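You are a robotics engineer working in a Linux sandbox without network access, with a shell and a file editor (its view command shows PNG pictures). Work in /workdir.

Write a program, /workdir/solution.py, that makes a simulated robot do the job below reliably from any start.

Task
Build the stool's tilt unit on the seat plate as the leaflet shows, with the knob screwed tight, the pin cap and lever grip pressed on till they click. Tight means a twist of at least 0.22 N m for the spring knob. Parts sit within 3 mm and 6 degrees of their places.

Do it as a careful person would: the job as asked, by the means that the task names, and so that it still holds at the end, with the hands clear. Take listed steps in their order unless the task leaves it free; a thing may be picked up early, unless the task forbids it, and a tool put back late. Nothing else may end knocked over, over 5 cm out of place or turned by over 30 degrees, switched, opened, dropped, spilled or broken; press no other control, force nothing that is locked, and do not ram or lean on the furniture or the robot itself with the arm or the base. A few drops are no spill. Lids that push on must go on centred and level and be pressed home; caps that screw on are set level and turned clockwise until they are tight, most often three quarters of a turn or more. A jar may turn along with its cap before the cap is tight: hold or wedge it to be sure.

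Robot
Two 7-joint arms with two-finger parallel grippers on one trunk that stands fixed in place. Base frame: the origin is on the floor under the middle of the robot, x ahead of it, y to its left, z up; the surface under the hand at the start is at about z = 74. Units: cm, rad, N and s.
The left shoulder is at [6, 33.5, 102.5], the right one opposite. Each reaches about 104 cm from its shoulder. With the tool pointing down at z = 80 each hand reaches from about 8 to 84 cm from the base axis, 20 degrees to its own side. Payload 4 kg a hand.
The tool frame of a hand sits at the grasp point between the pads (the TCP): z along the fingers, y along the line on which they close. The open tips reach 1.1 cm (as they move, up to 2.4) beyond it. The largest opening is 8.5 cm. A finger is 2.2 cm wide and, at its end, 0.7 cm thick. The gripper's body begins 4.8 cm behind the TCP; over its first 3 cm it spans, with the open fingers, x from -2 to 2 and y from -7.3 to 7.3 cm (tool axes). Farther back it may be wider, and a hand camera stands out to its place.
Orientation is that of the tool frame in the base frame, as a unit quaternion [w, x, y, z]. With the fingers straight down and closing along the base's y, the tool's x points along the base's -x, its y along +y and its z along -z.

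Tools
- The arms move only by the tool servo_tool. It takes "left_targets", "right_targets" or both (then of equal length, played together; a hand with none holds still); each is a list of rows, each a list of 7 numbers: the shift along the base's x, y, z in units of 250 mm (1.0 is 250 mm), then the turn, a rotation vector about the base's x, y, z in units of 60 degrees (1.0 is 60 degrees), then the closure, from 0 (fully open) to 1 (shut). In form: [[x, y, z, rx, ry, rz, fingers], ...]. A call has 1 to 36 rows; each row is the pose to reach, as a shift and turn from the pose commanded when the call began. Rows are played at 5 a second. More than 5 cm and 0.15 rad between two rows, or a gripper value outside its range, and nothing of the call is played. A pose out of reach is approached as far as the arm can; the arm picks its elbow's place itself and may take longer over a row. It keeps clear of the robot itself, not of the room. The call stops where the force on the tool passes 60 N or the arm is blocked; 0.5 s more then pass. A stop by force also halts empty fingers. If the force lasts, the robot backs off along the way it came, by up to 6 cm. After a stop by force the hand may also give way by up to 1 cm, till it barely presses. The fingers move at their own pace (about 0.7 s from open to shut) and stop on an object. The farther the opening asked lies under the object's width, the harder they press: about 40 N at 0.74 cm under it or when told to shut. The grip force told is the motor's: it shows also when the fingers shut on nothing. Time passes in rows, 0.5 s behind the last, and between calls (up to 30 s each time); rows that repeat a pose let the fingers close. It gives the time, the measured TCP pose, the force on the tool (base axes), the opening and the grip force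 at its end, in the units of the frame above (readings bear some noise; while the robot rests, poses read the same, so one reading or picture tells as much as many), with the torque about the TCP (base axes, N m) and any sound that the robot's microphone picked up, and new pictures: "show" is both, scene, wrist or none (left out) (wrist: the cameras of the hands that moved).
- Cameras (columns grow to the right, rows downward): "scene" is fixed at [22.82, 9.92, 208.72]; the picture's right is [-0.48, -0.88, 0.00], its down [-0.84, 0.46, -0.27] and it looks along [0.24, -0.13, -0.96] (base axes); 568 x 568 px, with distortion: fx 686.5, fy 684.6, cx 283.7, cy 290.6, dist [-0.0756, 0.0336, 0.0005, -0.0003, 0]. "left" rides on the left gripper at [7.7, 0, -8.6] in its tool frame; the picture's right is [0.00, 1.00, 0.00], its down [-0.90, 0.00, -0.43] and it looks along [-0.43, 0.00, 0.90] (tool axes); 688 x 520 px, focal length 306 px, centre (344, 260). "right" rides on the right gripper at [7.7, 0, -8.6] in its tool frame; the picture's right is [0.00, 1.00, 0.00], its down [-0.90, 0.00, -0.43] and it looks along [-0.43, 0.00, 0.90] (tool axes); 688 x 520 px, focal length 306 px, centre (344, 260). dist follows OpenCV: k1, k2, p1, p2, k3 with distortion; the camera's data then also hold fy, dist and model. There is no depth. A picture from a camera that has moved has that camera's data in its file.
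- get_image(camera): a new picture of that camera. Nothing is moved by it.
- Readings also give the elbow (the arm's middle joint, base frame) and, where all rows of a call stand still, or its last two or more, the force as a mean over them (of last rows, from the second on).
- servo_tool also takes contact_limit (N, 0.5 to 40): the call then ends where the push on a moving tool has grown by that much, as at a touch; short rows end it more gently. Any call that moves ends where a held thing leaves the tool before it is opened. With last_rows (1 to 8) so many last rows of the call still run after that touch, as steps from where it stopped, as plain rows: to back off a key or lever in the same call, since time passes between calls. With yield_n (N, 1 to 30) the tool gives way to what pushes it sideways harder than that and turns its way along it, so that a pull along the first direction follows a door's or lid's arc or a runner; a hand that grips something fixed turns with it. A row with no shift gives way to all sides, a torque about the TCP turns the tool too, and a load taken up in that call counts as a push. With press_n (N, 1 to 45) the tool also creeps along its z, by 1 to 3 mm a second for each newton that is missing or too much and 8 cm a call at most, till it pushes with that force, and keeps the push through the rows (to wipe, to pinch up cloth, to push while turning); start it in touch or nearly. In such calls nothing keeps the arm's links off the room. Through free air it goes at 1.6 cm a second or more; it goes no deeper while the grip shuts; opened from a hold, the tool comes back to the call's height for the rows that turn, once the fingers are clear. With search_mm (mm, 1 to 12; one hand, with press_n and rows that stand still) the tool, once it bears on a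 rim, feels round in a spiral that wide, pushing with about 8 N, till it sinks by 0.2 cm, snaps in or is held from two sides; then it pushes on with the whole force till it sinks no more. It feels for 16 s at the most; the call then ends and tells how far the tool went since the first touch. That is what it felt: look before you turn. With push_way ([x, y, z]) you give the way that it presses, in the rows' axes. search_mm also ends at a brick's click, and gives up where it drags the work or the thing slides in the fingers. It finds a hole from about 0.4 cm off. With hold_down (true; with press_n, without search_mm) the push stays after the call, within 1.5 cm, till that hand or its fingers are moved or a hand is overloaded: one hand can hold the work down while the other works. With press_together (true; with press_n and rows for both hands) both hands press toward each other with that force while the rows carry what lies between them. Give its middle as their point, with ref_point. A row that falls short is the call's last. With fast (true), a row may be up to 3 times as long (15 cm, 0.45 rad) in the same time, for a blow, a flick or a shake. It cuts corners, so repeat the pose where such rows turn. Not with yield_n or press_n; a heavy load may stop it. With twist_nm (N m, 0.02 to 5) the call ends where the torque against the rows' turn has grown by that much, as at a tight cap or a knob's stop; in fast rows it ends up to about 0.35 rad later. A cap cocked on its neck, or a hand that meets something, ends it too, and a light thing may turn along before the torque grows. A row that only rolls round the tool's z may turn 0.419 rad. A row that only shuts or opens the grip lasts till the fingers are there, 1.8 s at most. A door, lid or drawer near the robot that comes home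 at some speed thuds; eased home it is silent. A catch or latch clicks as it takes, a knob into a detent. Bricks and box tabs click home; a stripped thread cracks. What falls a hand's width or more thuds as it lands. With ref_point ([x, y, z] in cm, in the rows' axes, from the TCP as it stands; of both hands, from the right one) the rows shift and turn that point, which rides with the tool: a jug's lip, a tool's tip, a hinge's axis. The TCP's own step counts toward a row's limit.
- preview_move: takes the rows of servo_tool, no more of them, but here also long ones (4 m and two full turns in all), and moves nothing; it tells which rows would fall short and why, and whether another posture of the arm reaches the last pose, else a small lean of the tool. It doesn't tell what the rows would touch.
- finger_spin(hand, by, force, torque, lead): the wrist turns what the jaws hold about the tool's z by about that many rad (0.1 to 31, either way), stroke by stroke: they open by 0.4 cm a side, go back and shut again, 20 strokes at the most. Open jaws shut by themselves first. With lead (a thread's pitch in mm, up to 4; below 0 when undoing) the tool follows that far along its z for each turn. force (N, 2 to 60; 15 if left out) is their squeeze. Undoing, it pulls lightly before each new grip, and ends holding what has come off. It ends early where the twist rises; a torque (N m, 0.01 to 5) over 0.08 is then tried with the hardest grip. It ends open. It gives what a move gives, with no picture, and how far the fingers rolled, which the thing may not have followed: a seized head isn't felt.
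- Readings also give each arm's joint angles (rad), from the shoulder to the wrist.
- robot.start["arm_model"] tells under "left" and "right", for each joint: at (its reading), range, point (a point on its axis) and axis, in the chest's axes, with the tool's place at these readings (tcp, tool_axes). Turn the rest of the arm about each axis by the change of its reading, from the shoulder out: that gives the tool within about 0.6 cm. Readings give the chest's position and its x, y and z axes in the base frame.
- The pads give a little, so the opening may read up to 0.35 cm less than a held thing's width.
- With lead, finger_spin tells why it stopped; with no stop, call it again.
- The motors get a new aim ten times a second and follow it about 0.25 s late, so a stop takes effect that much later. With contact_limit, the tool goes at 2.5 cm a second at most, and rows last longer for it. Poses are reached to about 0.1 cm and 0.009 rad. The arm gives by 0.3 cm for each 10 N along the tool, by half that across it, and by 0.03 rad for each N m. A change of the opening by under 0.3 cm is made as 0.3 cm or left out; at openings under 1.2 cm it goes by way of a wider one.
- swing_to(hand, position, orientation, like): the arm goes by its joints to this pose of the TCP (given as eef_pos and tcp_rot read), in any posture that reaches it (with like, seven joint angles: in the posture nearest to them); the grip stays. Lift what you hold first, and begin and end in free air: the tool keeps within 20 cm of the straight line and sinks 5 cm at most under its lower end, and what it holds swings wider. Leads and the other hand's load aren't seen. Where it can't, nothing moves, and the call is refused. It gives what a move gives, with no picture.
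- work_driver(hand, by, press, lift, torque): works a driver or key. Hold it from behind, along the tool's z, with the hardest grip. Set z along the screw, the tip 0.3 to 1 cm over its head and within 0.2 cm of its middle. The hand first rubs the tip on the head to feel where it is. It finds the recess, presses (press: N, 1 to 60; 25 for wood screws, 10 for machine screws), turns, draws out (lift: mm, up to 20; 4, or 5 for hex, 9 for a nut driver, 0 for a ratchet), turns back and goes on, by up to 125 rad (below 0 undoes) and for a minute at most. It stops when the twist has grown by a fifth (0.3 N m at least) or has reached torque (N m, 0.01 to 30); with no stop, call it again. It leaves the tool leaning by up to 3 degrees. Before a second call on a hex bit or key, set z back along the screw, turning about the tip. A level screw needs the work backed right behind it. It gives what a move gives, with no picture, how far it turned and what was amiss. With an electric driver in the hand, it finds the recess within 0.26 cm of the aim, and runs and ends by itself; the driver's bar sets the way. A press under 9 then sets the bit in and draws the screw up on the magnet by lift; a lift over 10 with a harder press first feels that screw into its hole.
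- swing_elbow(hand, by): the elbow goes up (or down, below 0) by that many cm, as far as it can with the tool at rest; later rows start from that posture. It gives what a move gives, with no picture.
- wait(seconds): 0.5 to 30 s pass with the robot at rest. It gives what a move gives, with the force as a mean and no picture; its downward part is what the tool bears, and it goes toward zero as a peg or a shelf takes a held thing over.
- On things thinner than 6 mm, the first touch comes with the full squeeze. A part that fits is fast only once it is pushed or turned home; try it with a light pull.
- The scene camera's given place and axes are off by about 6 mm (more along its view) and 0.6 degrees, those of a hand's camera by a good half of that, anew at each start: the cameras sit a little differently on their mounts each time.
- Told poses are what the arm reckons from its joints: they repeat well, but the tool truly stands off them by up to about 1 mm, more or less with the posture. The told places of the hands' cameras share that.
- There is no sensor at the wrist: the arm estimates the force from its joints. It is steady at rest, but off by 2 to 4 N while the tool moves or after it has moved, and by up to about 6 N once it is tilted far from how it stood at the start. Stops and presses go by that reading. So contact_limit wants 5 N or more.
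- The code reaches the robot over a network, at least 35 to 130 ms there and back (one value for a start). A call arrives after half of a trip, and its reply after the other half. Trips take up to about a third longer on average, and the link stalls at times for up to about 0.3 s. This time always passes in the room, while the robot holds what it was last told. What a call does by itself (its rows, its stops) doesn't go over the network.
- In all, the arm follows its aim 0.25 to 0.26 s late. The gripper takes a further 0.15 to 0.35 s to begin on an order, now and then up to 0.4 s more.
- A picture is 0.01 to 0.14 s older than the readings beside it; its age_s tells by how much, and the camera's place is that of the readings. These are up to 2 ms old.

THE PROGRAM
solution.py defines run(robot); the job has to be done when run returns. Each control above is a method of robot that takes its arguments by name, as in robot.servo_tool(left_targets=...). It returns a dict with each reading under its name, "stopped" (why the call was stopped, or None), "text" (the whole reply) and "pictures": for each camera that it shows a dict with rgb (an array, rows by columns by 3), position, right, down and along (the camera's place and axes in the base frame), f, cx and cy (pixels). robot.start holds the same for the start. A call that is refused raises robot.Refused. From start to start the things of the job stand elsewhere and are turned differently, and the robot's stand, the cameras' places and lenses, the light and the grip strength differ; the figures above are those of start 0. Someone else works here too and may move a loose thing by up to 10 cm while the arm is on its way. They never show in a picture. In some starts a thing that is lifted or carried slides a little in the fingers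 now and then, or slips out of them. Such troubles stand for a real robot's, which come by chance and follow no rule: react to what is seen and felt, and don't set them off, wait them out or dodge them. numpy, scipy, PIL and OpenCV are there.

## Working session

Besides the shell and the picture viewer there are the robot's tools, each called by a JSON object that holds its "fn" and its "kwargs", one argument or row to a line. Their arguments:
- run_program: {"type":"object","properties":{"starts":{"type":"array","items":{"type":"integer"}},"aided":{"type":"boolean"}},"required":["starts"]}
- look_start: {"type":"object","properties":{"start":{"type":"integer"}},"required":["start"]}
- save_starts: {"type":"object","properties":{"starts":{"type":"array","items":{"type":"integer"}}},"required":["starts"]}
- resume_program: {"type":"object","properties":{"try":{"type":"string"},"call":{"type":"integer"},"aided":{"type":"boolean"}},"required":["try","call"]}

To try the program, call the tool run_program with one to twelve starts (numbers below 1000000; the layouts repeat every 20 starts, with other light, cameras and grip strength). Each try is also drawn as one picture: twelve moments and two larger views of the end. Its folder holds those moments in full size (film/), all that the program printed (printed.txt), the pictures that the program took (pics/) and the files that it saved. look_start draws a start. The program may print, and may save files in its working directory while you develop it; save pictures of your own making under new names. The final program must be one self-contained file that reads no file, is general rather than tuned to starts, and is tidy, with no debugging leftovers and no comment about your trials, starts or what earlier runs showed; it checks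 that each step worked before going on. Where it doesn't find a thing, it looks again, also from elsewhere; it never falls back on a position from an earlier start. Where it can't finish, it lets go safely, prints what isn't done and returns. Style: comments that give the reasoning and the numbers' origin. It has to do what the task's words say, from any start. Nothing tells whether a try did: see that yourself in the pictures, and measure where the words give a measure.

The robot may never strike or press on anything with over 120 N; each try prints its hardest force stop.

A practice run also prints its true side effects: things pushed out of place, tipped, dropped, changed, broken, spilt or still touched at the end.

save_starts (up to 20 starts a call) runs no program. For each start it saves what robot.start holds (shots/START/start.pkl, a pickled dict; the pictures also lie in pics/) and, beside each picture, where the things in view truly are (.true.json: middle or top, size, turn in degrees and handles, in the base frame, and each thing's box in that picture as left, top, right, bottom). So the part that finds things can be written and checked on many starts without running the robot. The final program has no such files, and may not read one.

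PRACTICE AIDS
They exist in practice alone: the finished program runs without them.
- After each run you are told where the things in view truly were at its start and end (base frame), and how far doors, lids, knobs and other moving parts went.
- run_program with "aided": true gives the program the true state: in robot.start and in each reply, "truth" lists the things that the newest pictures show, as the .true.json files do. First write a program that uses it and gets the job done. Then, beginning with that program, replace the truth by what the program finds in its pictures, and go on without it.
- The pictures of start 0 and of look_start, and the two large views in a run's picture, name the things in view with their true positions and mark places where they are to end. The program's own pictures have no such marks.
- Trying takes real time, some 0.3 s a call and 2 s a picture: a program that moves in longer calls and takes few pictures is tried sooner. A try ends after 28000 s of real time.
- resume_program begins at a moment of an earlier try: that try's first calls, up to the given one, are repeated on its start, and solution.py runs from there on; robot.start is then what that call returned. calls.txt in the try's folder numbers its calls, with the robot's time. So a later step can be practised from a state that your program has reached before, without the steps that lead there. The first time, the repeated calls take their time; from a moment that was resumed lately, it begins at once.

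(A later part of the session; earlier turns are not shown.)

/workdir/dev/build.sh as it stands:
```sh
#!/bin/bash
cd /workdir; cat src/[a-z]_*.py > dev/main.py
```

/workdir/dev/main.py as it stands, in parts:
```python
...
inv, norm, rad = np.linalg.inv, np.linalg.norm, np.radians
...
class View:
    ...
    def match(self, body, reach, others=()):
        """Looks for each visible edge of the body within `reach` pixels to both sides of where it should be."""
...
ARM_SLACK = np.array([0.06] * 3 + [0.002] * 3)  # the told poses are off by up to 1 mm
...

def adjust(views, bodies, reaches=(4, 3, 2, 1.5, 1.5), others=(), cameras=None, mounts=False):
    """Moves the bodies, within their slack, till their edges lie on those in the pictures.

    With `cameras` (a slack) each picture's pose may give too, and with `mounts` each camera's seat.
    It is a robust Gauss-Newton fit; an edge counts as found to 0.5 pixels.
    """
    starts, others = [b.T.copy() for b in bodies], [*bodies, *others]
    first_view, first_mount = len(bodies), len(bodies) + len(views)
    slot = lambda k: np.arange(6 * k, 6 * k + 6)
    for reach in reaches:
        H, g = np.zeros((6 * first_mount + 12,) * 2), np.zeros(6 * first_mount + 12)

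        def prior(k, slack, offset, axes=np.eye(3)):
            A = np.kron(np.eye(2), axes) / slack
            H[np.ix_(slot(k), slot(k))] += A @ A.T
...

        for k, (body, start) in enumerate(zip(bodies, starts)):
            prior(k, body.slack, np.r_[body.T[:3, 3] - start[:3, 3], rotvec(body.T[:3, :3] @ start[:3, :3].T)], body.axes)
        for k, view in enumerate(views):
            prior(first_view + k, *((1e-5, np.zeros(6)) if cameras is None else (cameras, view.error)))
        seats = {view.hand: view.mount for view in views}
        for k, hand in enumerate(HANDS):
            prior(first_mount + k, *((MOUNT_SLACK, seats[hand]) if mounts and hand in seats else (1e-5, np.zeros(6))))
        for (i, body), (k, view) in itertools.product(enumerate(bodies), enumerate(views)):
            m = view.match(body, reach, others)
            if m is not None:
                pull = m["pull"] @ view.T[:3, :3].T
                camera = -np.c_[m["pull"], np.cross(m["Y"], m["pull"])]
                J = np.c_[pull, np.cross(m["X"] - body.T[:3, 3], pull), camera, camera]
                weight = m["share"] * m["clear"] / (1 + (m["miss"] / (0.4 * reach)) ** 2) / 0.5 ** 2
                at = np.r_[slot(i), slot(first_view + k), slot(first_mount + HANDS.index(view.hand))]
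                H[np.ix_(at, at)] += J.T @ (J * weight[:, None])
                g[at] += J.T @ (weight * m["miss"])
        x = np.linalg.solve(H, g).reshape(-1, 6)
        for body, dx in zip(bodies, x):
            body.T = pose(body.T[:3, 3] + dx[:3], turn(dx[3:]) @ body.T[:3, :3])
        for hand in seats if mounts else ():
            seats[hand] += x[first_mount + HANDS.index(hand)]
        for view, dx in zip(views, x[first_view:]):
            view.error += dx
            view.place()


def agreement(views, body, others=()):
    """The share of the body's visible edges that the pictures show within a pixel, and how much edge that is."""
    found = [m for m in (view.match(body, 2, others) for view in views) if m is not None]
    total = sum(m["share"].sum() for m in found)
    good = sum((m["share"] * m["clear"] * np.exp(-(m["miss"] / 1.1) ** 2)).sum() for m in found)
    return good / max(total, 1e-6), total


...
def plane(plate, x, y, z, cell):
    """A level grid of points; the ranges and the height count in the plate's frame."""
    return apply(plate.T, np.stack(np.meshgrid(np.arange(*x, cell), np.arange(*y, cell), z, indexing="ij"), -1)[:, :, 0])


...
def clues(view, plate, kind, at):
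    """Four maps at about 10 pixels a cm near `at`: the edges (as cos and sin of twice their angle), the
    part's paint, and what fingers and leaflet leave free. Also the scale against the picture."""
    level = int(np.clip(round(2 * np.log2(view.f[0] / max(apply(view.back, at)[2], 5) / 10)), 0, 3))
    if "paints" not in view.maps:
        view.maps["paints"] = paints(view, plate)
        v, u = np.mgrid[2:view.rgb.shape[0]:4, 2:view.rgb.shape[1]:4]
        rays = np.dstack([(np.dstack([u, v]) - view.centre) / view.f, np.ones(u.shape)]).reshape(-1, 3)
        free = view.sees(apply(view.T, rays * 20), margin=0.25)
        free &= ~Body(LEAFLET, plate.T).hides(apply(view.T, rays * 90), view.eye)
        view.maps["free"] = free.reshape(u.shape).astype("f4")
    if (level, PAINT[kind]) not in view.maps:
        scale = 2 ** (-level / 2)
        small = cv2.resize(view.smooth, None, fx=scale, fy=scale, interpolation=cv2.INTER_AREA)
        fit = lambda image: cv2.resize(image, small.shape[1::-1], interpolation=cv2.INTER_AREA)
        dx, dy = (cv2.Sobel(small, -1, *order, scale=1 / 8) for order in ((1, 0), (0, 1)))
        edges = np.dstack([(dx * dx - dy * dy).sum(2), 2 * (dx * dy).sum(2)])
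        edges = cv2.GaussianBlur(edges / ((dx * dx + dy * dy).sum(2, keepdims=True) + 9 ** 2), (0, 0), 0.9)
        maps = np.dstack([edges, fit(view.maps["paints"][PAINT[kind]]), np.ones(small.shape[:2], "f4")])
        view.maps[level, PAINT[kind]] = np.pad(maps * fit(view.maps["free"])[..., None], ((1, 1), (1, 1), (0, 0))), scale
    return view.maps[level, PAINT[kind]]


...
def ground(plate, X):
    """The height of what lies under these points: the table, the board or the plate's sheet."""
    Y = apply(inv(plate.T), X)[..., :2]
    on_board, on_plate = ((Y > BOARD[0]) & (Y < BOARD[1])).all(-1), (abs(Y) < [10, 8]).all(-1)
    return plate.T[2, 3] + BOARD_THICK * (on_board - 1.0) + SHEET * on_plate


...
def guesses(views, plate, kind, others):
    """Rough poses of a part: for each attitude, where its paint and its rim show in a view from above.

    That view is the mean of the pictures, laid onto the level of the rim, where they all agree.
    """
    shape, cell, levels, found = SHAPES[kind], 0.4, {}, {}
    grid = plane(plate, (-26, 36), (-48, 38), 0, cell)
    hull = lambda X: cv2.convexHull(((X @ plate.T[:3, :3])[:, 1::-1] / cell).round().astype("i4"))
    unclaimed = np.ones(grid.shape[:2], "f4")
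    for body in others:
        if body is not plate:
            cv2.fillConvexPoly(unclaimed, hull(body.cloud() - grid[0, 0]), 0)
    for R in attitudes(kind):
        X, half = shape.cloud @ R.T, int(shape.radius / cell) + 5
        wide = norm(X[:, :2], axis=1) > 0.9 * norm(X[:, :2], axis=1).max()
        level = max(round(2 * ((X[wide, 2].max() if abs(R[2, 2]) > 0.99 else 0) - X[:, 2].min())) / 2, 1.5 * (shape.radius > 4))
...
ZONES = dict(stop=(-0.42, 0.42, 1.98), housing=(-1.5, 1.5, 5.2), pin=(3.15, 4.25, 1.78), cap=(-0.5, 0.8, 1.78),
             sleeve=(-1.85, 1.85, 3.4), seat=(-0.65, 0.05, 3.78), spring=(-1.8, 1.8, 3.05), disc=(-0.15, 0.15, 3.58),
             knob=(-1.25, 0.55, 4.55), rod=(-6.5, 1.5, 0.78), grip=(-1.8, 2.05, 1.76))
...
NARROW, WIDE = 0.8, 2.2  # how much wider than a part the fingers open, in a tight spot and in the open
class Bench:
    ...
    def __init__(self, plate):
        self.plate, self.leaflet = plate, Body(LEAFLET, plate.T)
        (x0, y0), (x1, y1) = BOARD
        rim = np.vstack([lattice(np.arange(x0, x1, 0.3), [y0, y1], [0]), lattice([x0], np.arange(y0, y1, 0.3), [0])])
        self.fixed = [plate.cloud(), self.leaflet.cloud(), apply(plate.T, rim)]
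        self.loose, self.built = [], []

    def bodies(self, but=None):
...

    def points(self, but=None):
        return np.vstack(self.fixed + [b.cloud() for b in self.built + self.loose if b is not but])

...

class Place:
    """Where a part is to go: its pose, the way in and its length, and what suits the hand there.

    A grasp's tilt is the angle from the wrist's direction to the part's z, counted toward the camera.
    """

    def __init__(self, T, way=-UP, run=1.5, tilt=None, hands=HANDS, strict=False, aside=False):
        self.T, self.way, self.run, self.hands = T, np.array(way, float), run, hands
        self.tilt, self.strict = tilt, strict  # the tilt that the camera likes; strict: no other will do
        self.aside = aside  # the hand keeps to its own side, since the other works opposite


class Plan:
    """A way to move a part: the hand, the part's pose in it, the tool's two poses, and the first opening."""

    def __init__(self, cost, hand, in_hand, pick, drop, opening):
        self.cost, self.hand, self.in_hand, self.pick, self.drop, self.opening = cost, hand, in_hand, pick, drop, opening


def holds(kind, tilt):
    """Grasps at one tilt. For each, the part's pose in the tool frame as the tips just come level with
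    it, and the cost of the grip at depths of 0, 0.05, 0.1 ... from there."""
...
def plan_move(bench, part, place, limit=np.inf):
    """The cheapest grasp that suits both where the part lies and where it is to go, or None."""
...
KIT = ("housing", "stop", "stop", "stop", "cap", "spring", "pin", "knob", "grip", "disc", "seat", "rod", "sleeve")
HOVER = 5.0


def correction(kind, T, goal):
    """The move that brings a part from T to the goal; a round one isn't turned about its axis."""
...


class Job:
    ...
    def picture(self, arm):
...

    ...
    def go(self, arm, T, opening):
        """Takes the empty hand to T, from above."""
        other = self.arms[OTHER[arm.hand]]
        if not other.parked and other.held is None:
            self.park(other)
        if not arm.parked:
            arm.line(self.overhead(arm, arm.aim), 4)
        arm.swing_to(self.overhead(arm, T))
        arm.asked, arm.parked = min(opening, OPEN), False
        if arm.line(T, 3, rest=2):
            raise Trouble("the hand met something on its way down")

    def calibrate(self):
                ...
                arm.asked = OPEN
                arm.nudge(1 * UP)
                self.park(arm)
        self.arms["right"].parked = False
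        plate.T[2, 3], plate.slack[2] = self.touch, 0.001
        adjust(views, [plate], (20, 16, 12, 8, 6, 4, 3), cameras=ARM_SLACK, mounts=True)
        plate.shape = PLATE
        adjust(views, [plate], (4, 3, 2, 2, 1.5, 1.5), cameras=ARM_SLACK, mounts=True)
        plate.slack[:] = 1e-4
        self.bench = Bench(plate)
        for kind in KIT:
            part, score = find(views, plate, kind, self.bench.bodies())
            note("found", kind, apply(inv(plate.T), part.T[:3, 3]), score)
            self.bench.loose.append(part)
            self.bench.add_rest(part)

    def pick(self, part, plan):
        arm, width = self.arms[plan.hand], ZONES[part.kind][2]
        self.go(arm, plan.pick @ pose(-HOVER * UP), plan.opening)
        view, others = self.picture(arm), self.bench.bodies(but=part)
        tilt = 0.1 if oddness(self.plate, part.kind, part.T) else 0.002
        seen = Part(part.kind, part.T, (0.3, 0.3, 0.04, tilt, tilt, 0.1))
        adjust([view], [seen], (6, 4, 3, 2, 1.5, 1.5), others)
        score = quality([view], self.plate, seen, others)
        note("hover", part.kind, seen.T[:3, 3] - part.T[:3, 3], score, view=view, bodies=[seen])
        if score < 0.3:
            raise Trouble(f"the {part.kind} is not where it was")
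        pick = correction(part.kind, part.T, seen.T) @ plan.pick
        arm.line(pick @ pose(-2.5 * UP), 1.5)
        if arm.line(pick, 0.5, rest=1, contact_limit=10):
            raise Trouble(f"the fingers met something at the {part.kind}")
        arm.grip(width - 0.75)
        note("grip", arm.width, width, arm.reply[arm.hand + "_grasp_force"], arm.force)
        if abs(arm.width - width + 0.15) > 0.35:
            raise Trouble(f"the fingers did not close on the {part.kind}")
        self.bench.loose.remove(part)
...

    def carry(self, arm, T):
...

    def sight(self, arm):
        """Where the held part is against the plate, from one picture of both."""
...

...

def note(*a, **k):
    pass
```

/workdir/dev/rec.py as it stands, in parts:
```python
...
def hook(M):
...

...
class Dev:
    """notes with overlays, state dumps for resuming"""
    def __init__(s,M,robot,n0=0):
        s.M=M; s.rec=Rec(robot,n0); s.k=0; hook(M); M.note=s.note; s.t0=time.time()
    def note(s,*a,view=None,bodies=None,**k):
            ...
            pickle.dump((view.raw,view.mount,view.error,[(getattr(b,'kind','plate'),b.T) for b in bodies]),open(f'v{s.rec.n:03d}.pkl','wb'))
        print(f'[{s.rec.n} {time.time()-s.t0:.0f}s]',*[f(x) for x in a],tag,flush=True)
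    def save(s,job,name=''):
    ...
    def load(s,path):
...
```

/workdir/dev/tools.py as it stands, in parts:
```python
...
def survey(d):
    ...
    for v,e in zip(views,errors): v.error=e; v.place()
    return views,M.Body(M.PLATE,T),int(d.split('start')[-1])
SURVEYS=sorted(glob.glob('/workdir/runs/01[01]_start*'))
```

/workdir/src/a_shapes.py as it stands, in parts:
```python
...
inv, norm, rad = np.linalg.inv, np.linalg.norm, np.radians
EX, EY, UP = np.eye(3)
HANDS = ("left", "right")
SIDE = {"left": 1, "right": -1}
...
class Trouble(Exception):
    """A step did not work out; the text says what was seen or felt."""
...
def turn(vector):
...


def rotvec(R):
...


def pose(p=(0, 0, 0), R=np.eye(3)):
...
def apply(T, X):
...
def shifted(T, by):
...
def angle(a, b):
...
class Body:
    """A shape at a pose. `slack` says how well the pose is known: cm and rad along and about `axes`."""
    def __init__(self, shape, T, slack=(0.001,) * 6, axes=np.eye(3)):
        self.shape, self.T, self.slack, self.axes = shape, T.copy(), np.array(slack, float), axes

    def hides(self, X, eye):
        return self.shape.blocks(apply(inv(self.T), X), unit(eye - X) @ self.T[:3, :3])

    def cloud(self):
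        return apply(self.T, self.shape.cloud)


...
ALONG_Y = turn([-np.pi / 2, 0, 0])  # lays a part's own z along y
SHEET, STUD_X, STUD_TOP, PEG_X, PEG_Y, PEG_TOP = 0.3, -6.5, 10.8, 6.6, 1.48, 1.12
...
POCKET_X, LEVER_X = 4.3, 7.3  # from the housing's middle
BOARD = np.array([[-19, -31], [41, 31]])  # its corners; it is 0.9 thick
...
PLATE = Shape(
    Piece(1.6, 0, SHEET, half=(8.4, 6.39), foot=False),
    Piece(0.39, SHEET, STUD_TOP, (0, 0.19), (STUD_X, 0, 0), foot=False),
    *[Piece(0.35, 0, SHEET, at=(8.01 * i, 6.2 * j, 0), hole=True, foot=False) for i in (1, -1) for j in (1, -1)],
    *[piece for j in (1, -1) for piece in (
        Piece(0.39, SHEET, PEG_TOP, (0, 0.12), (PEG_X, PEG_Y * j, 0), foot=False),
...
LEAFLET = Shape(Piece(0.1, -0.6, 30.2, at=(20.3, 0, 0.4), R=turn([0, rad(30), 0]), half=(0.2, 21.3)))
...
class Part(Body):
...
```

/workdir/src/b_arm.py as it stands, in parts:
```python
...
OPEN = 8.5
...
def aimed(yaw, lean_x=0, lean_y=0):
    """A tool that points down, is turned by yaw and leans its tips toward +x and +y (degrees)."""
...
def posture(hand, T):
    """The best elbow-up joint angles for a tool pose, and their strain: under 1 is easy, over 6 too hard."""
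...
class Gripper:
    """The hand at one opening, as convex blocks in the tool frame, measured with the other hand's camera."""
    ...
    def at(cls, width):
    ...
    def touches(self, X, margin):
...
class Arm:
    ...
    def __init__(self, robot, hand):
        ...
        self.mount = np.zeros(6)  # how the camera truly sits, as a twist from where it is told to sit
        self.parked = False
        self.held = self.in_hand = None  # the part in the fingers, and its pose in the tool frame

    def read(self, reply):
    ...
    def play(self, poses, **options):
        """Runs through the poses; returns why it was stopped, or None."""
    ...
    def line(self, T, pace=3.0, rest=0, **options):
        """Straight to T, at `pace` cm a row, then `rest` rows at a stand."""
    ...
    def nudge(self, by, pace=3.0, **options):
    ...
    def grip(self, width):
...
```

View /workdir/pics/a.png

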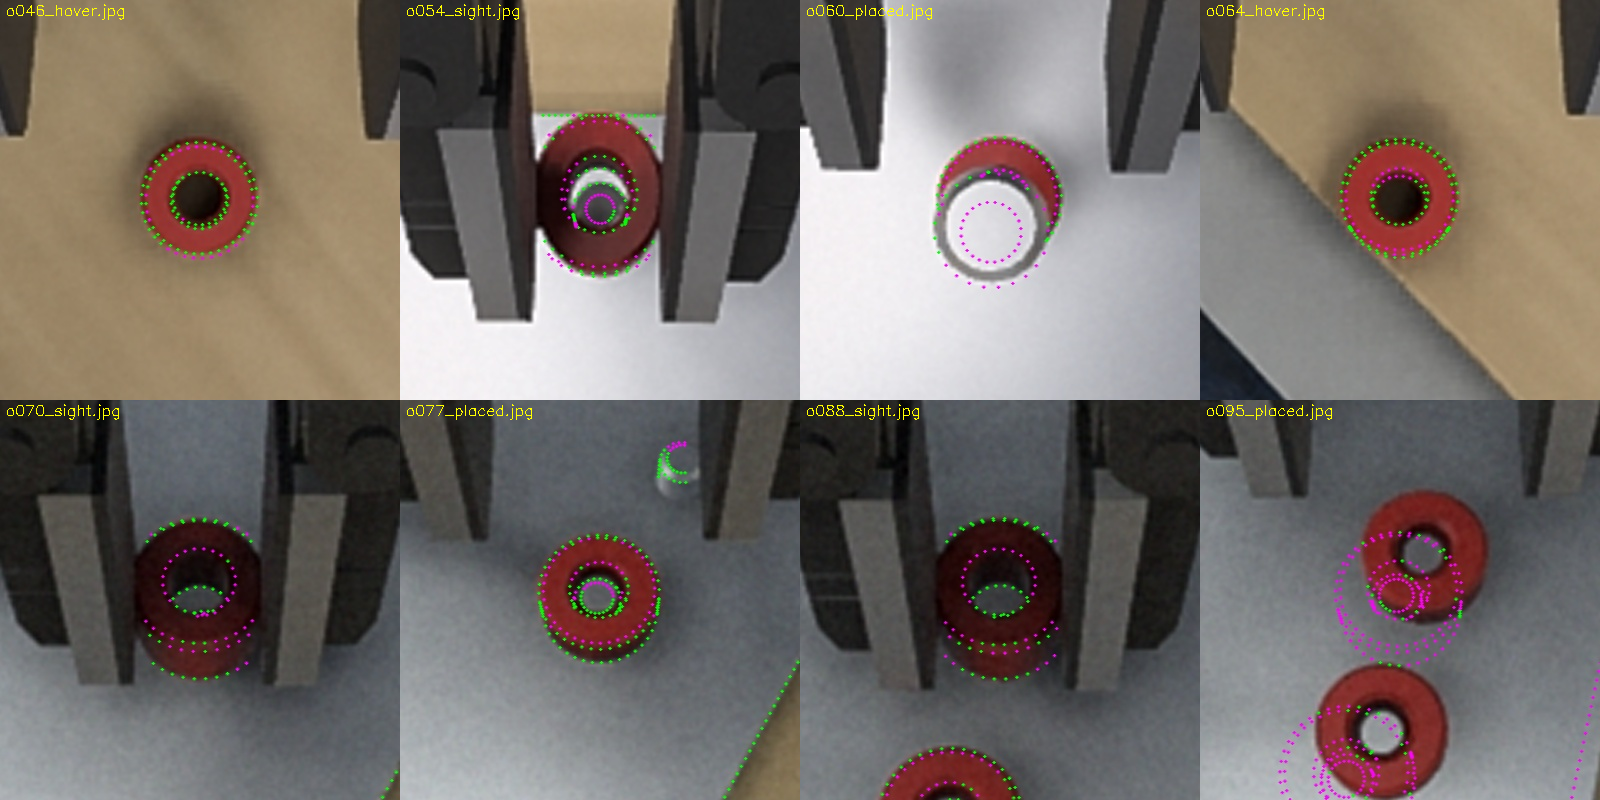

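```bash
cd /workdir
python - <<'EOF'
p='src/a_shapes.py'; s=open(p).read()
s=s.replace('''        self.shape, self.T, self.slack, self.axes = shape, T.copy(), np.array(slack, float), axes
''','''        self.shape, self.T, self.slack, self.axes = shape, T.copy(), np.array(slack, float), axes
        self.riders = []  # the bodies that move along with it

    def move_to(self, T):
        for body in self.riders:
            body.T = T @ inv(self.T) @ body.T
        self.T = T.copy()
''')
open(p,'w').write(s)
p='src/c_view.py'; s=open(p).read()
s=s.replace("starts, others = [b.T.copy() for b in bodies], [*bodies, *others]","starts, others = [b.T.copy() for b in bodies], list(dict.fromkeys([*with_riders(bodies), *others]))")
s=s.replace('''        for (i, body), (k, view) in itertools.product(enumerate(bodies), enumerate(views)):
            m = view.match(body, reach, others)
            if m is not None:
''','''        for (i, body), (k, view) in itertools.product(enumerate(bodies), enumerate(views)):
            for m in filter(None, (view.match(b, reach, others) for b in with_riders([body]))):
''')
s=s.replace("            body.T = pose(body.T[:3, 3] + dx[:3], turn(dx[3:]) @ body.T[:3, :3])","            body.move_to(pose(body.T[:3, 3] + dx[:3], turn(dx[3:]) @ body.T[:3, :3]))")
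s=s.replace('''def adjust(views''','''def with_riders(bodies):
    return [b for body in bodies for b in (body, *body.riders)]


def adjust(views''')
s=s.replace("    found = [m for m in (view.match(body, 2, others) for view in views) if m is not None]","    found = list(filter(None, (view.match(b, 2, others) for view in views for b in with_riders([body]))))")
open(p,'w').write(s)
p='src/d_find.py'; s=open(p).read()
s=s.replace('''the ranges and the height count in the plate's frame."""
    return apply(plate.T,''','''the ranges and the height count from the plate's first place."""
    return apply(plate.home,''')
s=s.replace("Body(LEAFLET, plate.T)","Body(LEAFLET, plate.home)")
s=s.replace('''    Y = apply(inv(plate.T), X)[..., :2]
    on_board, on_plate = ((Y > BOARD[0]) & (Y < BOARD[1])).all(-1), (abs(Y) < [10, 8]).all(-1)
''','''    Y, Z = (apply(inv(T), X)[..., :2] for T in (plate.home, plate.T))
    on_board, on_plate = ((Y > BOARD[0]) & (Y < BOARD[1])).all(-1), (abs(Z) < [10, 8]).all(-1)
''')
s=s.replace("X @ plate.T[:3, :3])[:, 1::-1]","X @ plate.home[:3, :3])[:, 1::-1]")
open(p,'w').write(s)
p='src/e_plan.py'; s=open(p).read()
s=s.replace("Body(LEAFLET, plate.T)","Body(LEAFLET, plate.home)")
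s=s.replace("self.fixed = [plate.cloud(), self.leaflet.cloud(), apply(plate.T, rim)]\n        self.loose, self.built = [], []","self.fixed = [apply(plate.home, rim)]\n        self.loose, self.built = [], plate.riders")
s=s.replace("[b.cloud() for b in self.built + self.loose if b is not but]","[b.cloud() for b in self.bodies(but)]")
a=s.index('class Place:'); b=s.index('class Plan:')
s=s[:a]+'''class Place:
    """Where a part is to go on a base, the way in (in the base's axes) and its length, and what suits the hand.

    A grasp's tilt is the angle from the wrist's direction to the part's z, counted toward the camera.
    """

    def __init__(self, base, local, way=-UP, run=1.5, tilt=None, hands=HANDS, strict=False, aside=False):
        self.base, self.local, self.local_way, self.run, self.hands = base, local, way, run, hands
        self.tilt, self.strict = tilt, strict  # the tilt that the camera likes; strict: no other will do
        self.aside = aside  # the hand keeps to its own side, since the other works opposite

    @property
    def T(self):
        return self.base.T @ self.local

    @property
    def way(self):
        return self.base.T[:3, :3] @ self.local_way


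'''+s[b:]
s+='''

def plan_touch(bench, hand, spot, lean):
    """A pose for the shut fingers on the plate at `spot`, with the wrist leaning out to the hand's own side."""
    gripper, X, options = Gripper.at(0), bench.points(), []
    X = X[X[:, 2] > bench.plate.T[2, 3] + SHEET + 0.3]
    for yaw, ahead, out in itertools.product(range(0, 360, 15), range(0, 41, 10), range(lean, lean + 21, 10)):
        R = bench.plate.T[:3, :3] @ aimed(yaw, ahead, -out * SIDE[hand])
        corners = gripper.corners @ R.T
        T = pose(apply(bench.plate.T, [*spot, SHEET]) - corners[corners[:, 2].argmin()], R)
        inward = -(SIDE[hand] * corners @ bench.plate.T[:3, 1]).min()
        options.append((posture(hand, T)[1] + (ahead / 30) ** 2 + (out - lean) / 20 + inward / 2, T))
    for cost, T in sorted(options, key=lambda o: o[0]):
        if cost < 12 and not any(gripper.touches(apply(inv(shifted(T, z * UP)), X), 0.3) for z in (0, 2, 4, 7)):
            return T
    raise Trouble("there is no room to steady the plate")
'''
open(p,'w').write(s)
p='dev/tools.py'; s=open(p).read()
s=s.replace("    return views,M.Body(M.PLATE,T),int","    pl=M.Body(M.PLATE,T); pl.home=T.copy()\n    return views,pl,int")
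open(p,'w').write(s)

p='src/g_job.py'; s=open(p).read()
s=s.replace("        plate.slack[:] = 1e-4\n","        plate.home, plate.slack = plate.T.copy(), np.array([0.3, 0.3, 1e-4, 1e-4, 1e-4, 0.03])\n")
s=s.replace("        if not other.parked and other.held is None:","        if not other.parked and other.held is None and not other.steadying:")
s=s.replace("        arm.asked, arm.parked = min(opening, OPEN), False","        arm.asked, arm.parked, arm.steadying = min(opening, OPEN), False, False")
s=s.replace("        arm.grip(width - 0.75)","        arm.grip(width - SQUEEZE.get(part.kind, 1.0))")
s=s.replace("HOVER = 5.0","HOVER = 5.0\nSQUEEZE = dict(stop=0.17)")
a=s.index('    def sight(self'); b=s.index('def note(')
s=s[:a]+'''    def locate(self, view, held=()):
        """Updates the pose of the unit, which stands loose on the board."""
        others, start, fits = [*self.bench.bodies(), *held], self.plate.T.copy(), []
        for first in ((), (10, 8, 6, 4), (26, 20, 15, 11, 8, 6, 4)):
            self.plate.move_to(start)
            view.error[:] = 0
            view.place()
            adjust([view], [self.plate], (*first, 3, 2, 1.5, 1.5), others, cameras=ARM_SLACK)
            fits.append((agreement([view], self.plate, others)[0], self.plate.T, view.error.copy()))
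            if fits[-1][0] > 0.62:
                break
        score, T, view.error = max(fits, key=lambda f: f[0])
        self.plate.move_to(T)
        view.place()
        note("unit", score, len(fits), apply(inv(self.plate.home), T[:3, 3])[:2], np.degrees(rotvec(T[:3, :3] @ self.plate.home[:3, :3].T))[2])

    def sight(self, arm, place):
        """Where the held part is against the unit, from one picture of both."""
        view, kind = self.picture(arm), arm.held.kind
        held = Part(kind, view.tool @ arm.in_hand)
        self.locate(view, [held])
        if place.base is not self.plate:
            adjust([view], [place.base], (4, 3, 2, 1.5), [held, *self.bench.bodies()])
        held = Part(kind, view.tool @ arm.in_hand, (0.08, 0.03, 0.08, 0.005, 0.015, 0.005))
        held.axes = view.tool[:3, :3]
        adjust([view], [held], (5, 4, 3, 2, 1.5, 1.5), self.bench.bodies())
        G = inv(view.tool) @ held.T
        note("sight", kind, "in hand", G[:3, 3] - arm.in_hand[:3, 3], np.degrees(rotvec(G[:3, :3] @ arm.in_hand[:3, :3].T)),
             agreement([view], held, self.bench.bodies()), view=view, bodies=[held, self.plate, *self.bench.built])
        arm.in_hand = G
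        return held.T

    def align(self, arm, place, drop):
        kind = arm.held.kind
        self.carry(arm, shifted(drop, -place.way * place.run))
        T = self.sight(arm, place)
        move = correction(kind, T, shifted(place.T, -place.way * place.run))
        note("align", (move @ T - T)[:3, 3], np.degrees(rotvec(move[:3, :3])))
        arm.line(move @ arm.T, 0.5, rest=1)
        return shifted(arm.aim, place.way * place.run)

    def insert(self, arm, place, goal, limit=8):
        left = lambda: (goal[:3, 3] - arm.T[:3, 3]) @ place.way
        for k in range(2):
            arm.line(shifted(arm.aim, place.way * (left() + 0.25)), 0.35, contact_limit=limit)
            note("in", left(), arm.force, bool(arm.reply["stopped"]), arm.width, sounds(arm.reply))
            if left() < 0.2:
                break
            arm.play([arm.aim] * 3, press_n=10, search_mm=3, push_way=place.way.tolist())
            note("search", left(), arm.T[:3, 3] - goal[:3, 3], sounds(arm.reply))
        else:
            raise Trouble(f"the {arm.held.kind} does not go in")

    def press(self, arm, place, force, rows=10, **options):
        before = arm.T
        arm.play([arm.aim] * rows, press_n=force, push_way=place.way.tolist(), **options)
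        note("press", force, arm.T[:3, 3] - before[:3, 3], arm.force, arm.width, sounds(arm.reply))

    def release(self, arm, place):
        part = arm.held
        arm.grip(ZONES[part.kind][2] + NARROW)
        arm.held = None
        arm.line(arm.aim @ pose(-4 * UP), 1, rest=2)
        view = self.picture(arm)
        part.T, part.slack = place.T.copy(), np.array([0.15, 0.15, 0.15, 0.02, 0.02, 0.02])
        self.locate(view, [part])
        part.T = place.T
        adjust([view], [part], (4, 3, 2, 1.5), self.bench.bodies())
        note("placed", part.kind, part.T[:3, 3] - place.T[:3, 3], angle(part.T[:3, 2], place.T[:3, 2]),
             agreement([view], part, self.bench.bodies()), view=view, bodies=[part, self.plate, *self.bench.built])
        part.slack = np.array([0.05] * 3 + [0.01] * 3)
        self.bench.built.append(part)

    def take(self, kind, place):
        best = None
        for part in self.bench.loose:
            plan = plan_move(self.bench, part, place, best[1].cost if best else np.inf) if part.kind == kind else None
            best = (part, plan) if plan else best
        if best is None:
            raise Trouble(f"no grasp for the {kind}")
        part, plan = best
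        note("plan", kind, plan.hand, plan.cost, plan.in_hand[:3, 3], plan.in_hand[:3, 2])
        self.pick(part, plan)
        return self.arms[plan.hand], plan.drop

    def steady(self, arm, spot, lean, force):
        T = plan_touch(self.bench, arm.hand, spot, lean)
        self.go(arm, shifted(T, 1.0 * UP), 0)
        arm.nudge(-1.5 * UP, 0.2, contact_limit=6)
        arm.play([arm.aim] * 8, press_n=force, push_way=[0, 0, -1], hold_down=True)
        arm.steadying = True
        note("steady", arm.T[:3, 3] - T[:3, 3], arm.force)

    def built(self, kind):
        return next(part for part in self.bench.built if part.kind == kind)

    def place(self, k):
        plate = self.plate
        on_stud = lambda z, run, tilt=20, **more: Place(plate, pose([STUD_X, 0, z]), run=run, tilt=tilt, **more)
        return [lambda: ("stop", on_stud(0.8, 11.1, 35)),
                lambda: ("stop", Place(plate, pose([PEG_X, -PEG_Y, 0.8]), tilt=20)),
                lambda: ("stop", Place(plate, pose([PEG_X, PEG_Y, 0.8]), tilt=20)),
                lambda: ("housing", Place(plate, pose([-0.5, 0, 2.8]), run=10.1, tilt=10)),
                lambda: ("pin", Place(plate, pose([0, -0.06, 2.8], ALONG_Y), -EY, 8, 70, ("left",), aside=True)),
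                lambda: ("cap", Place(self.built("pin"), pose([0, 0, -3.9]), UP, 1.8, -110, ("right",), aside=True)),
                lambda: ("sleeve", Place(self.built("housing"), pose([POCKET_X, 0, 1.5]), run=2.6, tilt=20)),
                lambda: ("seat", on_stud(5, 7.1)),
                lambda: ("spring", on_stud(7.1, 6.3)),
                lambda: ("disc", on_stud(9.25, 2.3)),
                lambda: ("knob", on_stud(10.7, 2, 0, strict=True)),
                lambda: ("rod", Place(self.built("housing"), pose([LEVER_X, -5.4, 0], ALONG_Y), EY, 4.8, -100, ("right",))),
                lambda: ("grip", Place(self.built("rod"), pose([0, 0, -7.1]), UP, 2.8, -100, ("right",)))][k]()

    def step(self, k):
        kind, place = self.place(k)
        arm, drop = self.take(kind, place)
        self.insert(arm, place, self.align(arm, place, drop))
        self.release(arm, place)


def sounds(reply):
    return [line for line in reply["text"].splitlines() if not line.startswith(("left_", "right_", "chest", "t:", "stopped in"))]


'''+s[b:]
open(p,'w').write(s)
EOF
sed -i 's/        self.parked = False/        self.parked = self.steadying = False/' src/b_arm.py
python - <<'EOF'
p='/workdir/dev/rec.py'; s=open(p).read()
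s=s.replace("s.k=0; hook(M);","s.k=0; s.out=open('notes.txt','w'); hook(M);").replace("tag,flush=True)","tag,flush=True,file=s.out)")
open(p,'w').write(s)
EOF
cat > solution.py <<'EOF'
import sys,pickle,traceback; sys.path.insert(0,'/workdir/dev')
import main as M, rec
def run(robot):
    d=rec.Dev(M,robot); j=M.Job(d.rec); j.calibrate(); d.save(j,'_cal')
    try:
        for k in range(5):
            j.step(k); d.save(j,f'_s{k}')
    except Exception: d.note(traceback.format_exc()[-500:])
EOF
bash dev/build.sh; python -c "import sys; sys.path.insert(0,'dev'); import main"
```

```text
(no output)
```

{"fn": "run_program", "kwargs": {
  "starts": [1]
}}

```text
start 1: the program ran to its end; ended at 264 s after 125 calls; force stops 0; side effects: none; picture: runs/013_start1/film.png
truly, at the start (base frame, cm): rubber stop middle [53.5, -6.6, 75.4], turned 130.0 degrees; rubber stop middle [74.3, 32.7, 75.4], turned -54.0 degrees; rubber stop middle [64.7, 18.9, 75.4], turned -90.0 degrees; rocker housing middle [50.0, 27.2, 76.4], turned -162.0 degrees; pivot pin middle [75.6, 24.8, 76.8], turned 0.0 degrees; lift sleeve middle [47.3, -3.5, 76.9], turned -139.0 degrees; spring seat middle [68.9, -22.6, 75.6], turned 41.0 degrees; coil spring middle [59.2, -24.7, 76.9], turned -138.0 degrees; spring disc middle [78.2, -12.6, 76.0], turned -90.0 degrees; lever rod middle [50.7, -16.6, 76.8], turned -180.0 degrees; pin cap middle [56.1, -21.8, 76.8], turned 0.0 degrees; spring knob middle [81.9, -24.6, 76.2], turned 150.0 degrees; lever grip middle [56.1, -12.5, 76.8], turned 0.0 degrees; orange t-shirt middle [66.8, -46.4, 76.4], its own corners (two of the hem, then the upper outer ends) [[48.0, -46.7, 74.2], [64.3, -43.7, 74.1], [56.7, -37.8, 74.1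], [66.2, -58.3, 76.5]], the middle of its top edge [66.2, -42.3, 78.8], 21% lying open; seat plate middle [64.7, 3.4, 80.3], turned -90.0 degrees; tilt kit board middle [75.7, 3.4, 75.4], turned -90.0 degrees
truly, at the end (base frame, cm): rubber stop middle [71.2, 4.8, 75.8], turned -50.0 degrees; rocker housing middle [64.2, 3.4, 77.8], turned -90.0 degrees; pivot pin middle [64.7, 3.4, 77.8], turned -180.0 degrees; lift sleeve middle [47.3, -3.5, 76.9], turned -139.0 degrees; spring seat middle [68.9, -22.6, 75.6], turned 41.0 degrees; coil spring middle [59.2, -24.7, 76.9], turned -138.0 degrees; spring disc middle [78.2, -12.6, 76.0], turned -90.0 degrees; lever rod middle [50.7, -16.6, 76.8], turned -180.0 degrees; pin cap middle [56.1, -21.8, 76.8], turned 0.0 degrees; spring knob middle [81.9, -24.6, 76.2], turned 150.0 degrees; lever grip middle [56.1, -12.5, 76.8], turned 0.0 degrees; seat plate middle [64.7, 3.4, 80.3], turned -90.0 degrees; tilt kit board middle [75.7, 3.4, 75.4], turned -90.0 degrees; tilt leaflet middle [94.5, 3.4, 88.2], turned -90.0 degrees; orange t-shirt middle [66.8, -46.4, 76.4], its own corners (two of the hem, then the upper outer ends) [[48.0, -46.7, 74.2], [64.3, -43.7, 74.1], [56.7, -37.8, 74.1], [66.2, -58.3, 76.5]], the middle of its top edge [66.2, -42.3, 78.8], 21% lying open
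```

```bash
cd /workdir; grep -v found runs/013_start1/notes.txt | cut -c1-200
```

```text
[41 103s] plan stop left 1.75 [-0.85  0.    2.17] [ 0.5   0.   -0.87] 
[46 136s] hover stop [ 0.01  0.06 -0.02] 0.73 <o046>
[49 143s] grip 1.92 1.98 3.6 [-0.8  1.6  3.1] 
[53 152s] unit 0.83 1 [0.02 0.19] 0.02 
[53 152s] sight stop in hand [-0.06  0.01 -0.04] [-0.05  0.37 -0.03] (0.64, 60.23) <o053>
[53 152s] align [ 0.01  0.1  -0.05] [ 0.19 -0.16  0.  ] 
[56 162s] in 0.02 [-0.2  0.9  5.1] False 2.0 ["left joints allow a turn about the tool's z of: [2.094, -5.236]"] 
[59 169s] unit 0.8 1 [0.05 0.19] -0.01 
[59 169s] placed stop [0.02 0.   0.07] 0.08 (0.86, 33.29) <o059>
[59 171s] plan stop left 1.08 [-0.38  0.    2.17] [ 0.17  0.   -0.98] 
[63 178s] hover stop [ 0.08  0.06 -0.01] 0.78 <o063>
[66 183s] grip 1.88 1.98 3.0 [-0.7  1.4  2.1] 
[70 193s] unit 0.91 1 [0.02 0.07] -0.06 
[70 193s] sight stop in hand [-0.13  0.01  0.09] [0.01 1.46 0.  ] (0.74, 54.77) <o070>
[70 193s] align [ 0.05 -0.26  0.17] [1.37 0.71 0.  ] 
[72 198s] in -0.15 [-3.6  3.2  4. ] False 1.92 ["left joints allow a turn about the tool's z of: [2.618, -4.014]"] 
[75 203s] unit 0.82 1 [0.02 0.04] -0.04 
[75 203s] placed stop [0.03 0.06 0.01] 1.8 (0.79, 64.57) <o075>
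[75 203s] plan stop left 1.11 [-0.38  0.    2.17] [ 0.17  0.   -0.98] 
[79 209s] hover stop [-0.07  0.03 -0.  ] 0.76 <o079>
[82 213s] grip 1.92 1.98 3.5 [ 0.  -0.4  1.8] 
[86 226s] unit 0.78 1 [-0.01  0.1 ] -0.05 
[86 226s] sight stop in hand [-0.11  0.02  0.11] [ 0.01 -0.24  0.  ] (0.74, 55.77) <o086>
[86 226s] align [ 0.08 -0.02  0.15] [-0.09  0.1  -0.  ] 
[88 230s] in -0.1 [0.1 1.1 3.5] False 1.96 ["left joints allow a turn about the tool's z of: [2.443, -4.363]"] 
[91 236s] unit 0.82 1 [-0.02  0.12] -0.02 
[91 236s] placed stop [ 0.   -0.03  0.06] 1.87 (0.77, 65.03) <o091>
[91 236s] plan housing left 1.05 [-4.12  0.    1.22] [ 0.17  0.   -0.98] 
[95 241s] hover housing [-0.01  0.04 -0.04] 0.85 <o095>
[98 247s] grip 5.2 5.2 34.2 [-0.8 -0.4  2.2] 
[102 258s] unit 0.9 1 [0.02 0.02] -0.06 
[102 258s] sight housing in hand [-0.01  0.   -0.02] [0.07 0.24 0.07] (0.88, 165.54) <o102>
[102 258s] align [ 0.02 -0.12  0.05] [-0.22  0.71  0.56] 
[105 270s] in 0.06 [-1.   0.5  2. ] False 5.2 ["left joints allow a turn about the tool's z of: [4.014, -2.967]"] 
[108 278s] unit 0.8 1 [-0.01  0.03] -0.07 
[108 278s] placed housing [0.09 0.   0.06] 0.1 (0.88, 234.23) <o108>
[108 278s] plan pin left 2.61 [-4.24  0.    3.99] [ 0.87  0.   -0.5 ] 
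[112 284s] hover pin [-0.02  0.1  -0.01] 0.78 <o112>
[115 290s] grip 1.8 1.78 35.2 [1.4 2.2 2.2] 
[119 299s] unit 0.68 1 [0.02 0.13] -0.11 
[119 299s] sight pin in hand [-0.02  0.    0.04] [0.07 0.16 0.12] (0.77, 58.56) <o119>
[119 299s] align [0.06 0.14 0.09] [-0.15  0.    0.35] 
[122 319s] in -0.01 [-0.7  2.5  4.5] False 1.8 ["left joints allow a turn about the tool's z of: [5.411, -1.92]"] 
[125 325s] unit 0.76 1 [0.02 0.09] 0.03 
[125 325s] placed pin [ 0.07 -0.05 -0.  ] 0.12 (0.59, 46.3) <o125>
```

```bash
cd /workdir; python - <<'EOF'
p='src/e_plan.py'; s=open(p).read()
a=s.index('def plan_touch(')
s=s[:a]+'''def plan_touch(bench, hand, point, way, lean):
    """A pose in which an edge of the shut fingertips bears on `point` along `way`, with the wrist leaning
    out to the hand's own side by `lean` degrees or more."""
    gripper, X, options = Gripper.at(0), bench.points(), []
    X = X[((X - point) @ way < -0.25) | (norm(X - point, axis=1) > 3)]  # all but the face to be touched
    X = X[X[:, 2] > bench.plate.T[2, 3] + SHEET + 0.1]
    for yaw, ahead, out in itertools.product((90, 270), range(0, 41, 10), range(lean, lean + 31, 10)):
        R = bench.plate.T[:3, :3] @ turn(-rad(ahead) * EY) @ aimed(yaw, 0, -out * SIDE[hand])
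        corners = gripper.corners @ R.T
        T = pose(point - corners[corners @ way > (corners @ way).max() - 0.02].mean(0), R)
        inward = -(SIDE[hand] * corners @ bench.plate.T[:3, 1]).min()
        options.append((posture(hand, T)[1] + (ahead / 30) ** 2 + (out - lean) / 20 + inward / 2, T))
    for cost, T in sorted(options, key=lambda o: o[0]):
        if cost < 12 and not any(gripper.touches(apply(inv(shifted(T, z * UP - 0.5 * way)), X), 0.3) for z in (0, 2, 4, 7)):
            return T
    raise Trouble("there is no room to steady the unit")
'''
open(p,'w').write(s)
p='src/g_job.py'; s=open(p).read()
a=s.index('    def steady('); b=s.index('    def built(')
s=s[:a]+'''    def steady(self, arm, spot, lean, force):
        T = plan_touch(self.bench, arm.hand, apply(self.plate.T, [*spot, SHEET]), -UP, lean)
        self.go(arm, shifted(T, 1.0 * UP), 0)
        arm.nudge(-1.5 * UP, 0.2, contact_limit=6)
        arm.play([arm.aim] * 8, press_n=force, push_way=[0, 0, -1], hold_down=True)
        arm.steadying = True
        note("steady", arm.T[:3, 3] - T[:3, 3], arm.force)

    def back(self, arm, body, point):
        way = -self.plate.T[:3, 1]
        T = plan_touch(self.bench, arm.hand, apply(body.T, point), way, 30)
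        self.go(arm, shifted(T, 3 * UP - 1.0 * way), 0)
        arm.line(shifted(T, -1.0 * way), 1, contact_limit=8)
        arm.line(shifted(T, -0.05 * way), 0.3, rest=1, contact_limit=8)
        arm.steadying = True
        note("back", arm.T[:3, 3] - T[:3, 3], arm.force)

'''+s[b:]
a=s.index('        arm, drop = self.take(kind, place)\n        self.insert'); b=s.index('def sounds(')
s=s[:a]+'''        if kind == "cap":
            self.back(self.arms["left"], self.built("pin"), [0, 0, 4.3])
        if kind == "rod":
            self.back(self.arms["left"], self.built("housing"), [LEVER_X, 2.6, 0])
        arm, drop = self.take(kind, place)
        goal = self.align(arm, place, drop)
        if kind in ("cap", "grip", "rod"):
            arm.line(goal, 0.25, contact_limit=8)
            note("on", (goal[:3, 3] - arm.T[:3, 3]), arm.force, bool(arm.reply["stopped"]), sounds(arm.reply))
            for force in (10, 20, 30, 40):
                self.press(arm, place, force)
                note((goal[:3, 3] - arm.T[:3, 3]), self.arms["left"].read(arm.reply) and self.arms["left"].force)
                if "click" in arm.reply["text"] or kind == "rod" and force == 20:
                    break
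            self.press(arm, place, 1, 5)
        else:
            self.insert(arm, place, goal)
        self.release(arm, place)
        if kind == "cap":
            self.arms["left"].nudge(self.plate.T[:3, 1], 0.5)
            self.arms["left"].steadying = False


'''+s[b:]
s=s.replace('''("left_", "right_", "chest", "t:", "stopped in")''','''("left_", "right_", "chest", "t:", "stopped in", "left joints", "right joints")''')
open(p,'w').write(s)
EOF
cat > solution.py <<'EOF'
import sys,pickle,traceback; sys.path.insert(0,'/workdir/dev')
import main as M, rec
def run(robot):
    d=rec.Dev(M,robot,125); j=d.load('/workdir/runs/013_start1/state125_s4.pkl')
    try:
        for k in range(5,10):
            j.step(k); d.save(j,f'_s{k}')
    except Exception: d.note(traceback.format_exc()[-700:])
EOF
bash dev/build.sh; python -c "import sys; sys.path.insert(0,'dev'); import main"
```

```text
(no output)
```

{"fn": "resume_program", "kwargs": {
  "try": "013_start1",
  "call": 125
}}

```text
start 1: the program ran to its end; ended at 271 s after 5 calls; force stops 0; side effects: none; picture: runs/014_start1/film.png
truly, at the start (base frame, cm): rubber stop middle [53.5, -6.6, 75.4], turned 130.0 degrees; rubber stop middle [74.3, 32.7, 75.4], turned -54.0 degrees; rubber stop middle [64.7, 18.9, 75.4], turned -90.0 degrees; rocker housing middle [50.0, 27.2, 76.4], turned -162.0 degrees; pivot pin middle [75.6, 24.8, 76.8], turned 0.0 degrees; lift sleeve middle [47.3, -3.5, 76.9], turned -139.0 degrees; spring seat middle [68.9, -22.6, 75.6], turned 41.0 degrees; coil spring middle [59.2, -24.7, 76.9], turned -138.0 degrees; spring disc middle [78.2, -12.6, 76.0], turned -90.0 degrees; lever rod middle [50.7, -16.6, 76.8], turned -180.0 degrees; pin cap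 middle [56.1, -21.8, 76.8], turned 0.0 degrees; spring knob middle [81.9, -24.6, 76.2], turned 150.0 degrees; lever grip middle [56.1, -12.5, 76.8], turned 0.0 degrees; orange t-shirt middle [66.8, -46.4, 76.4], its own corners (two of the hem, then the upper outer ends) [[48.0, -46.7, 74.2], [64.3, -43.7, 74.1], [56.7, -37.8, 74.1], [66.2, -58.3, 76.5]], the middle of its top edge [66.2, -42.3, 78.8], 21% lying open; seat plate middle [64.7, 3.4, 80.3], turned -90.0 degrees; tilt kit board middle [75.7, 3.4, 75.4], turned -90.0 degrees
truly, at the end (base frame, cm): rubber stop middle [71.2, 4.8, 75.8], turned -50.0 degrees; rocker housing middle [64.2, 3.4, 77.8], turned -90.0 degrees; pivot pin middle [64.7, 3.3, 77.8], turned 180.0 degrees; lift sleeve middle [47.3, -3.5, 76.9], turned -139.0 degrees; spring seat middle [68.9, -22.6, 75.6], turned 41.0 degrees; coil spring middle [59.2, -24.7, 76.9], turned -138.0 degrees; spring disc middle [78.2, -12.6, 76.0], turned -90.0 degrees; lever rod middle [50.7, -16.6, 76.8], turned -180.0 degrees; pin cap middle [56.1, -21.8, 76.8], turned 0.0 degrees; spring knob middle [81.9, -24.6, 76.2], turned 150.0 degrees; lever grip middle [56.1, -12.5, 76.8], turned 0.0 degrees; seat plate middle [64.7, 3.4, 80.3], turned -90.0 degrees; tilt kit board middle [75.7, 3.4, 75.4], turned -90.0 degrees; tilt leaflet middle [94.5, 3.4, 88.2], turned -90.0 degrees; orange t-shirt middle [66.8, -46.4, 76.4], its own corners (two of the hem, then the upper outer ends) [[48.0, -46.7, 74.2], [64.3, -43.7, 74.1], [56.7, -37.8, 74.1], [66.2, -58.3, 76.5]], the middle of its top edge [66.2, -42.3, 78.8], 21% lying open
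```

```bash
cd /workdir; cat $(ls -d runs/* | tail -1)/notes.txt | cut -c1-200
```

```text
[130 8s] back [0.03 0.04 0.02] [-1.1  0.6  3.7] 
[130 11s] Traceback (most recent call last):
  File "solution.py", line 7, in run
    j.step(k); d.save(j,f'_s{k}')
    ~~~~~~^^^
  File "/workdir/dev/main.py", line 1262, in step
    arm, drop = self.take(kind, place)
                ~~~~~~~~~^^^^^^^^^^^^^
  File "/workdir/dev/main.py", line 1213, in take
    raise Trouble(f"no grasp for the {kind}")
main.Trouble: no grasp for the cap
 
```

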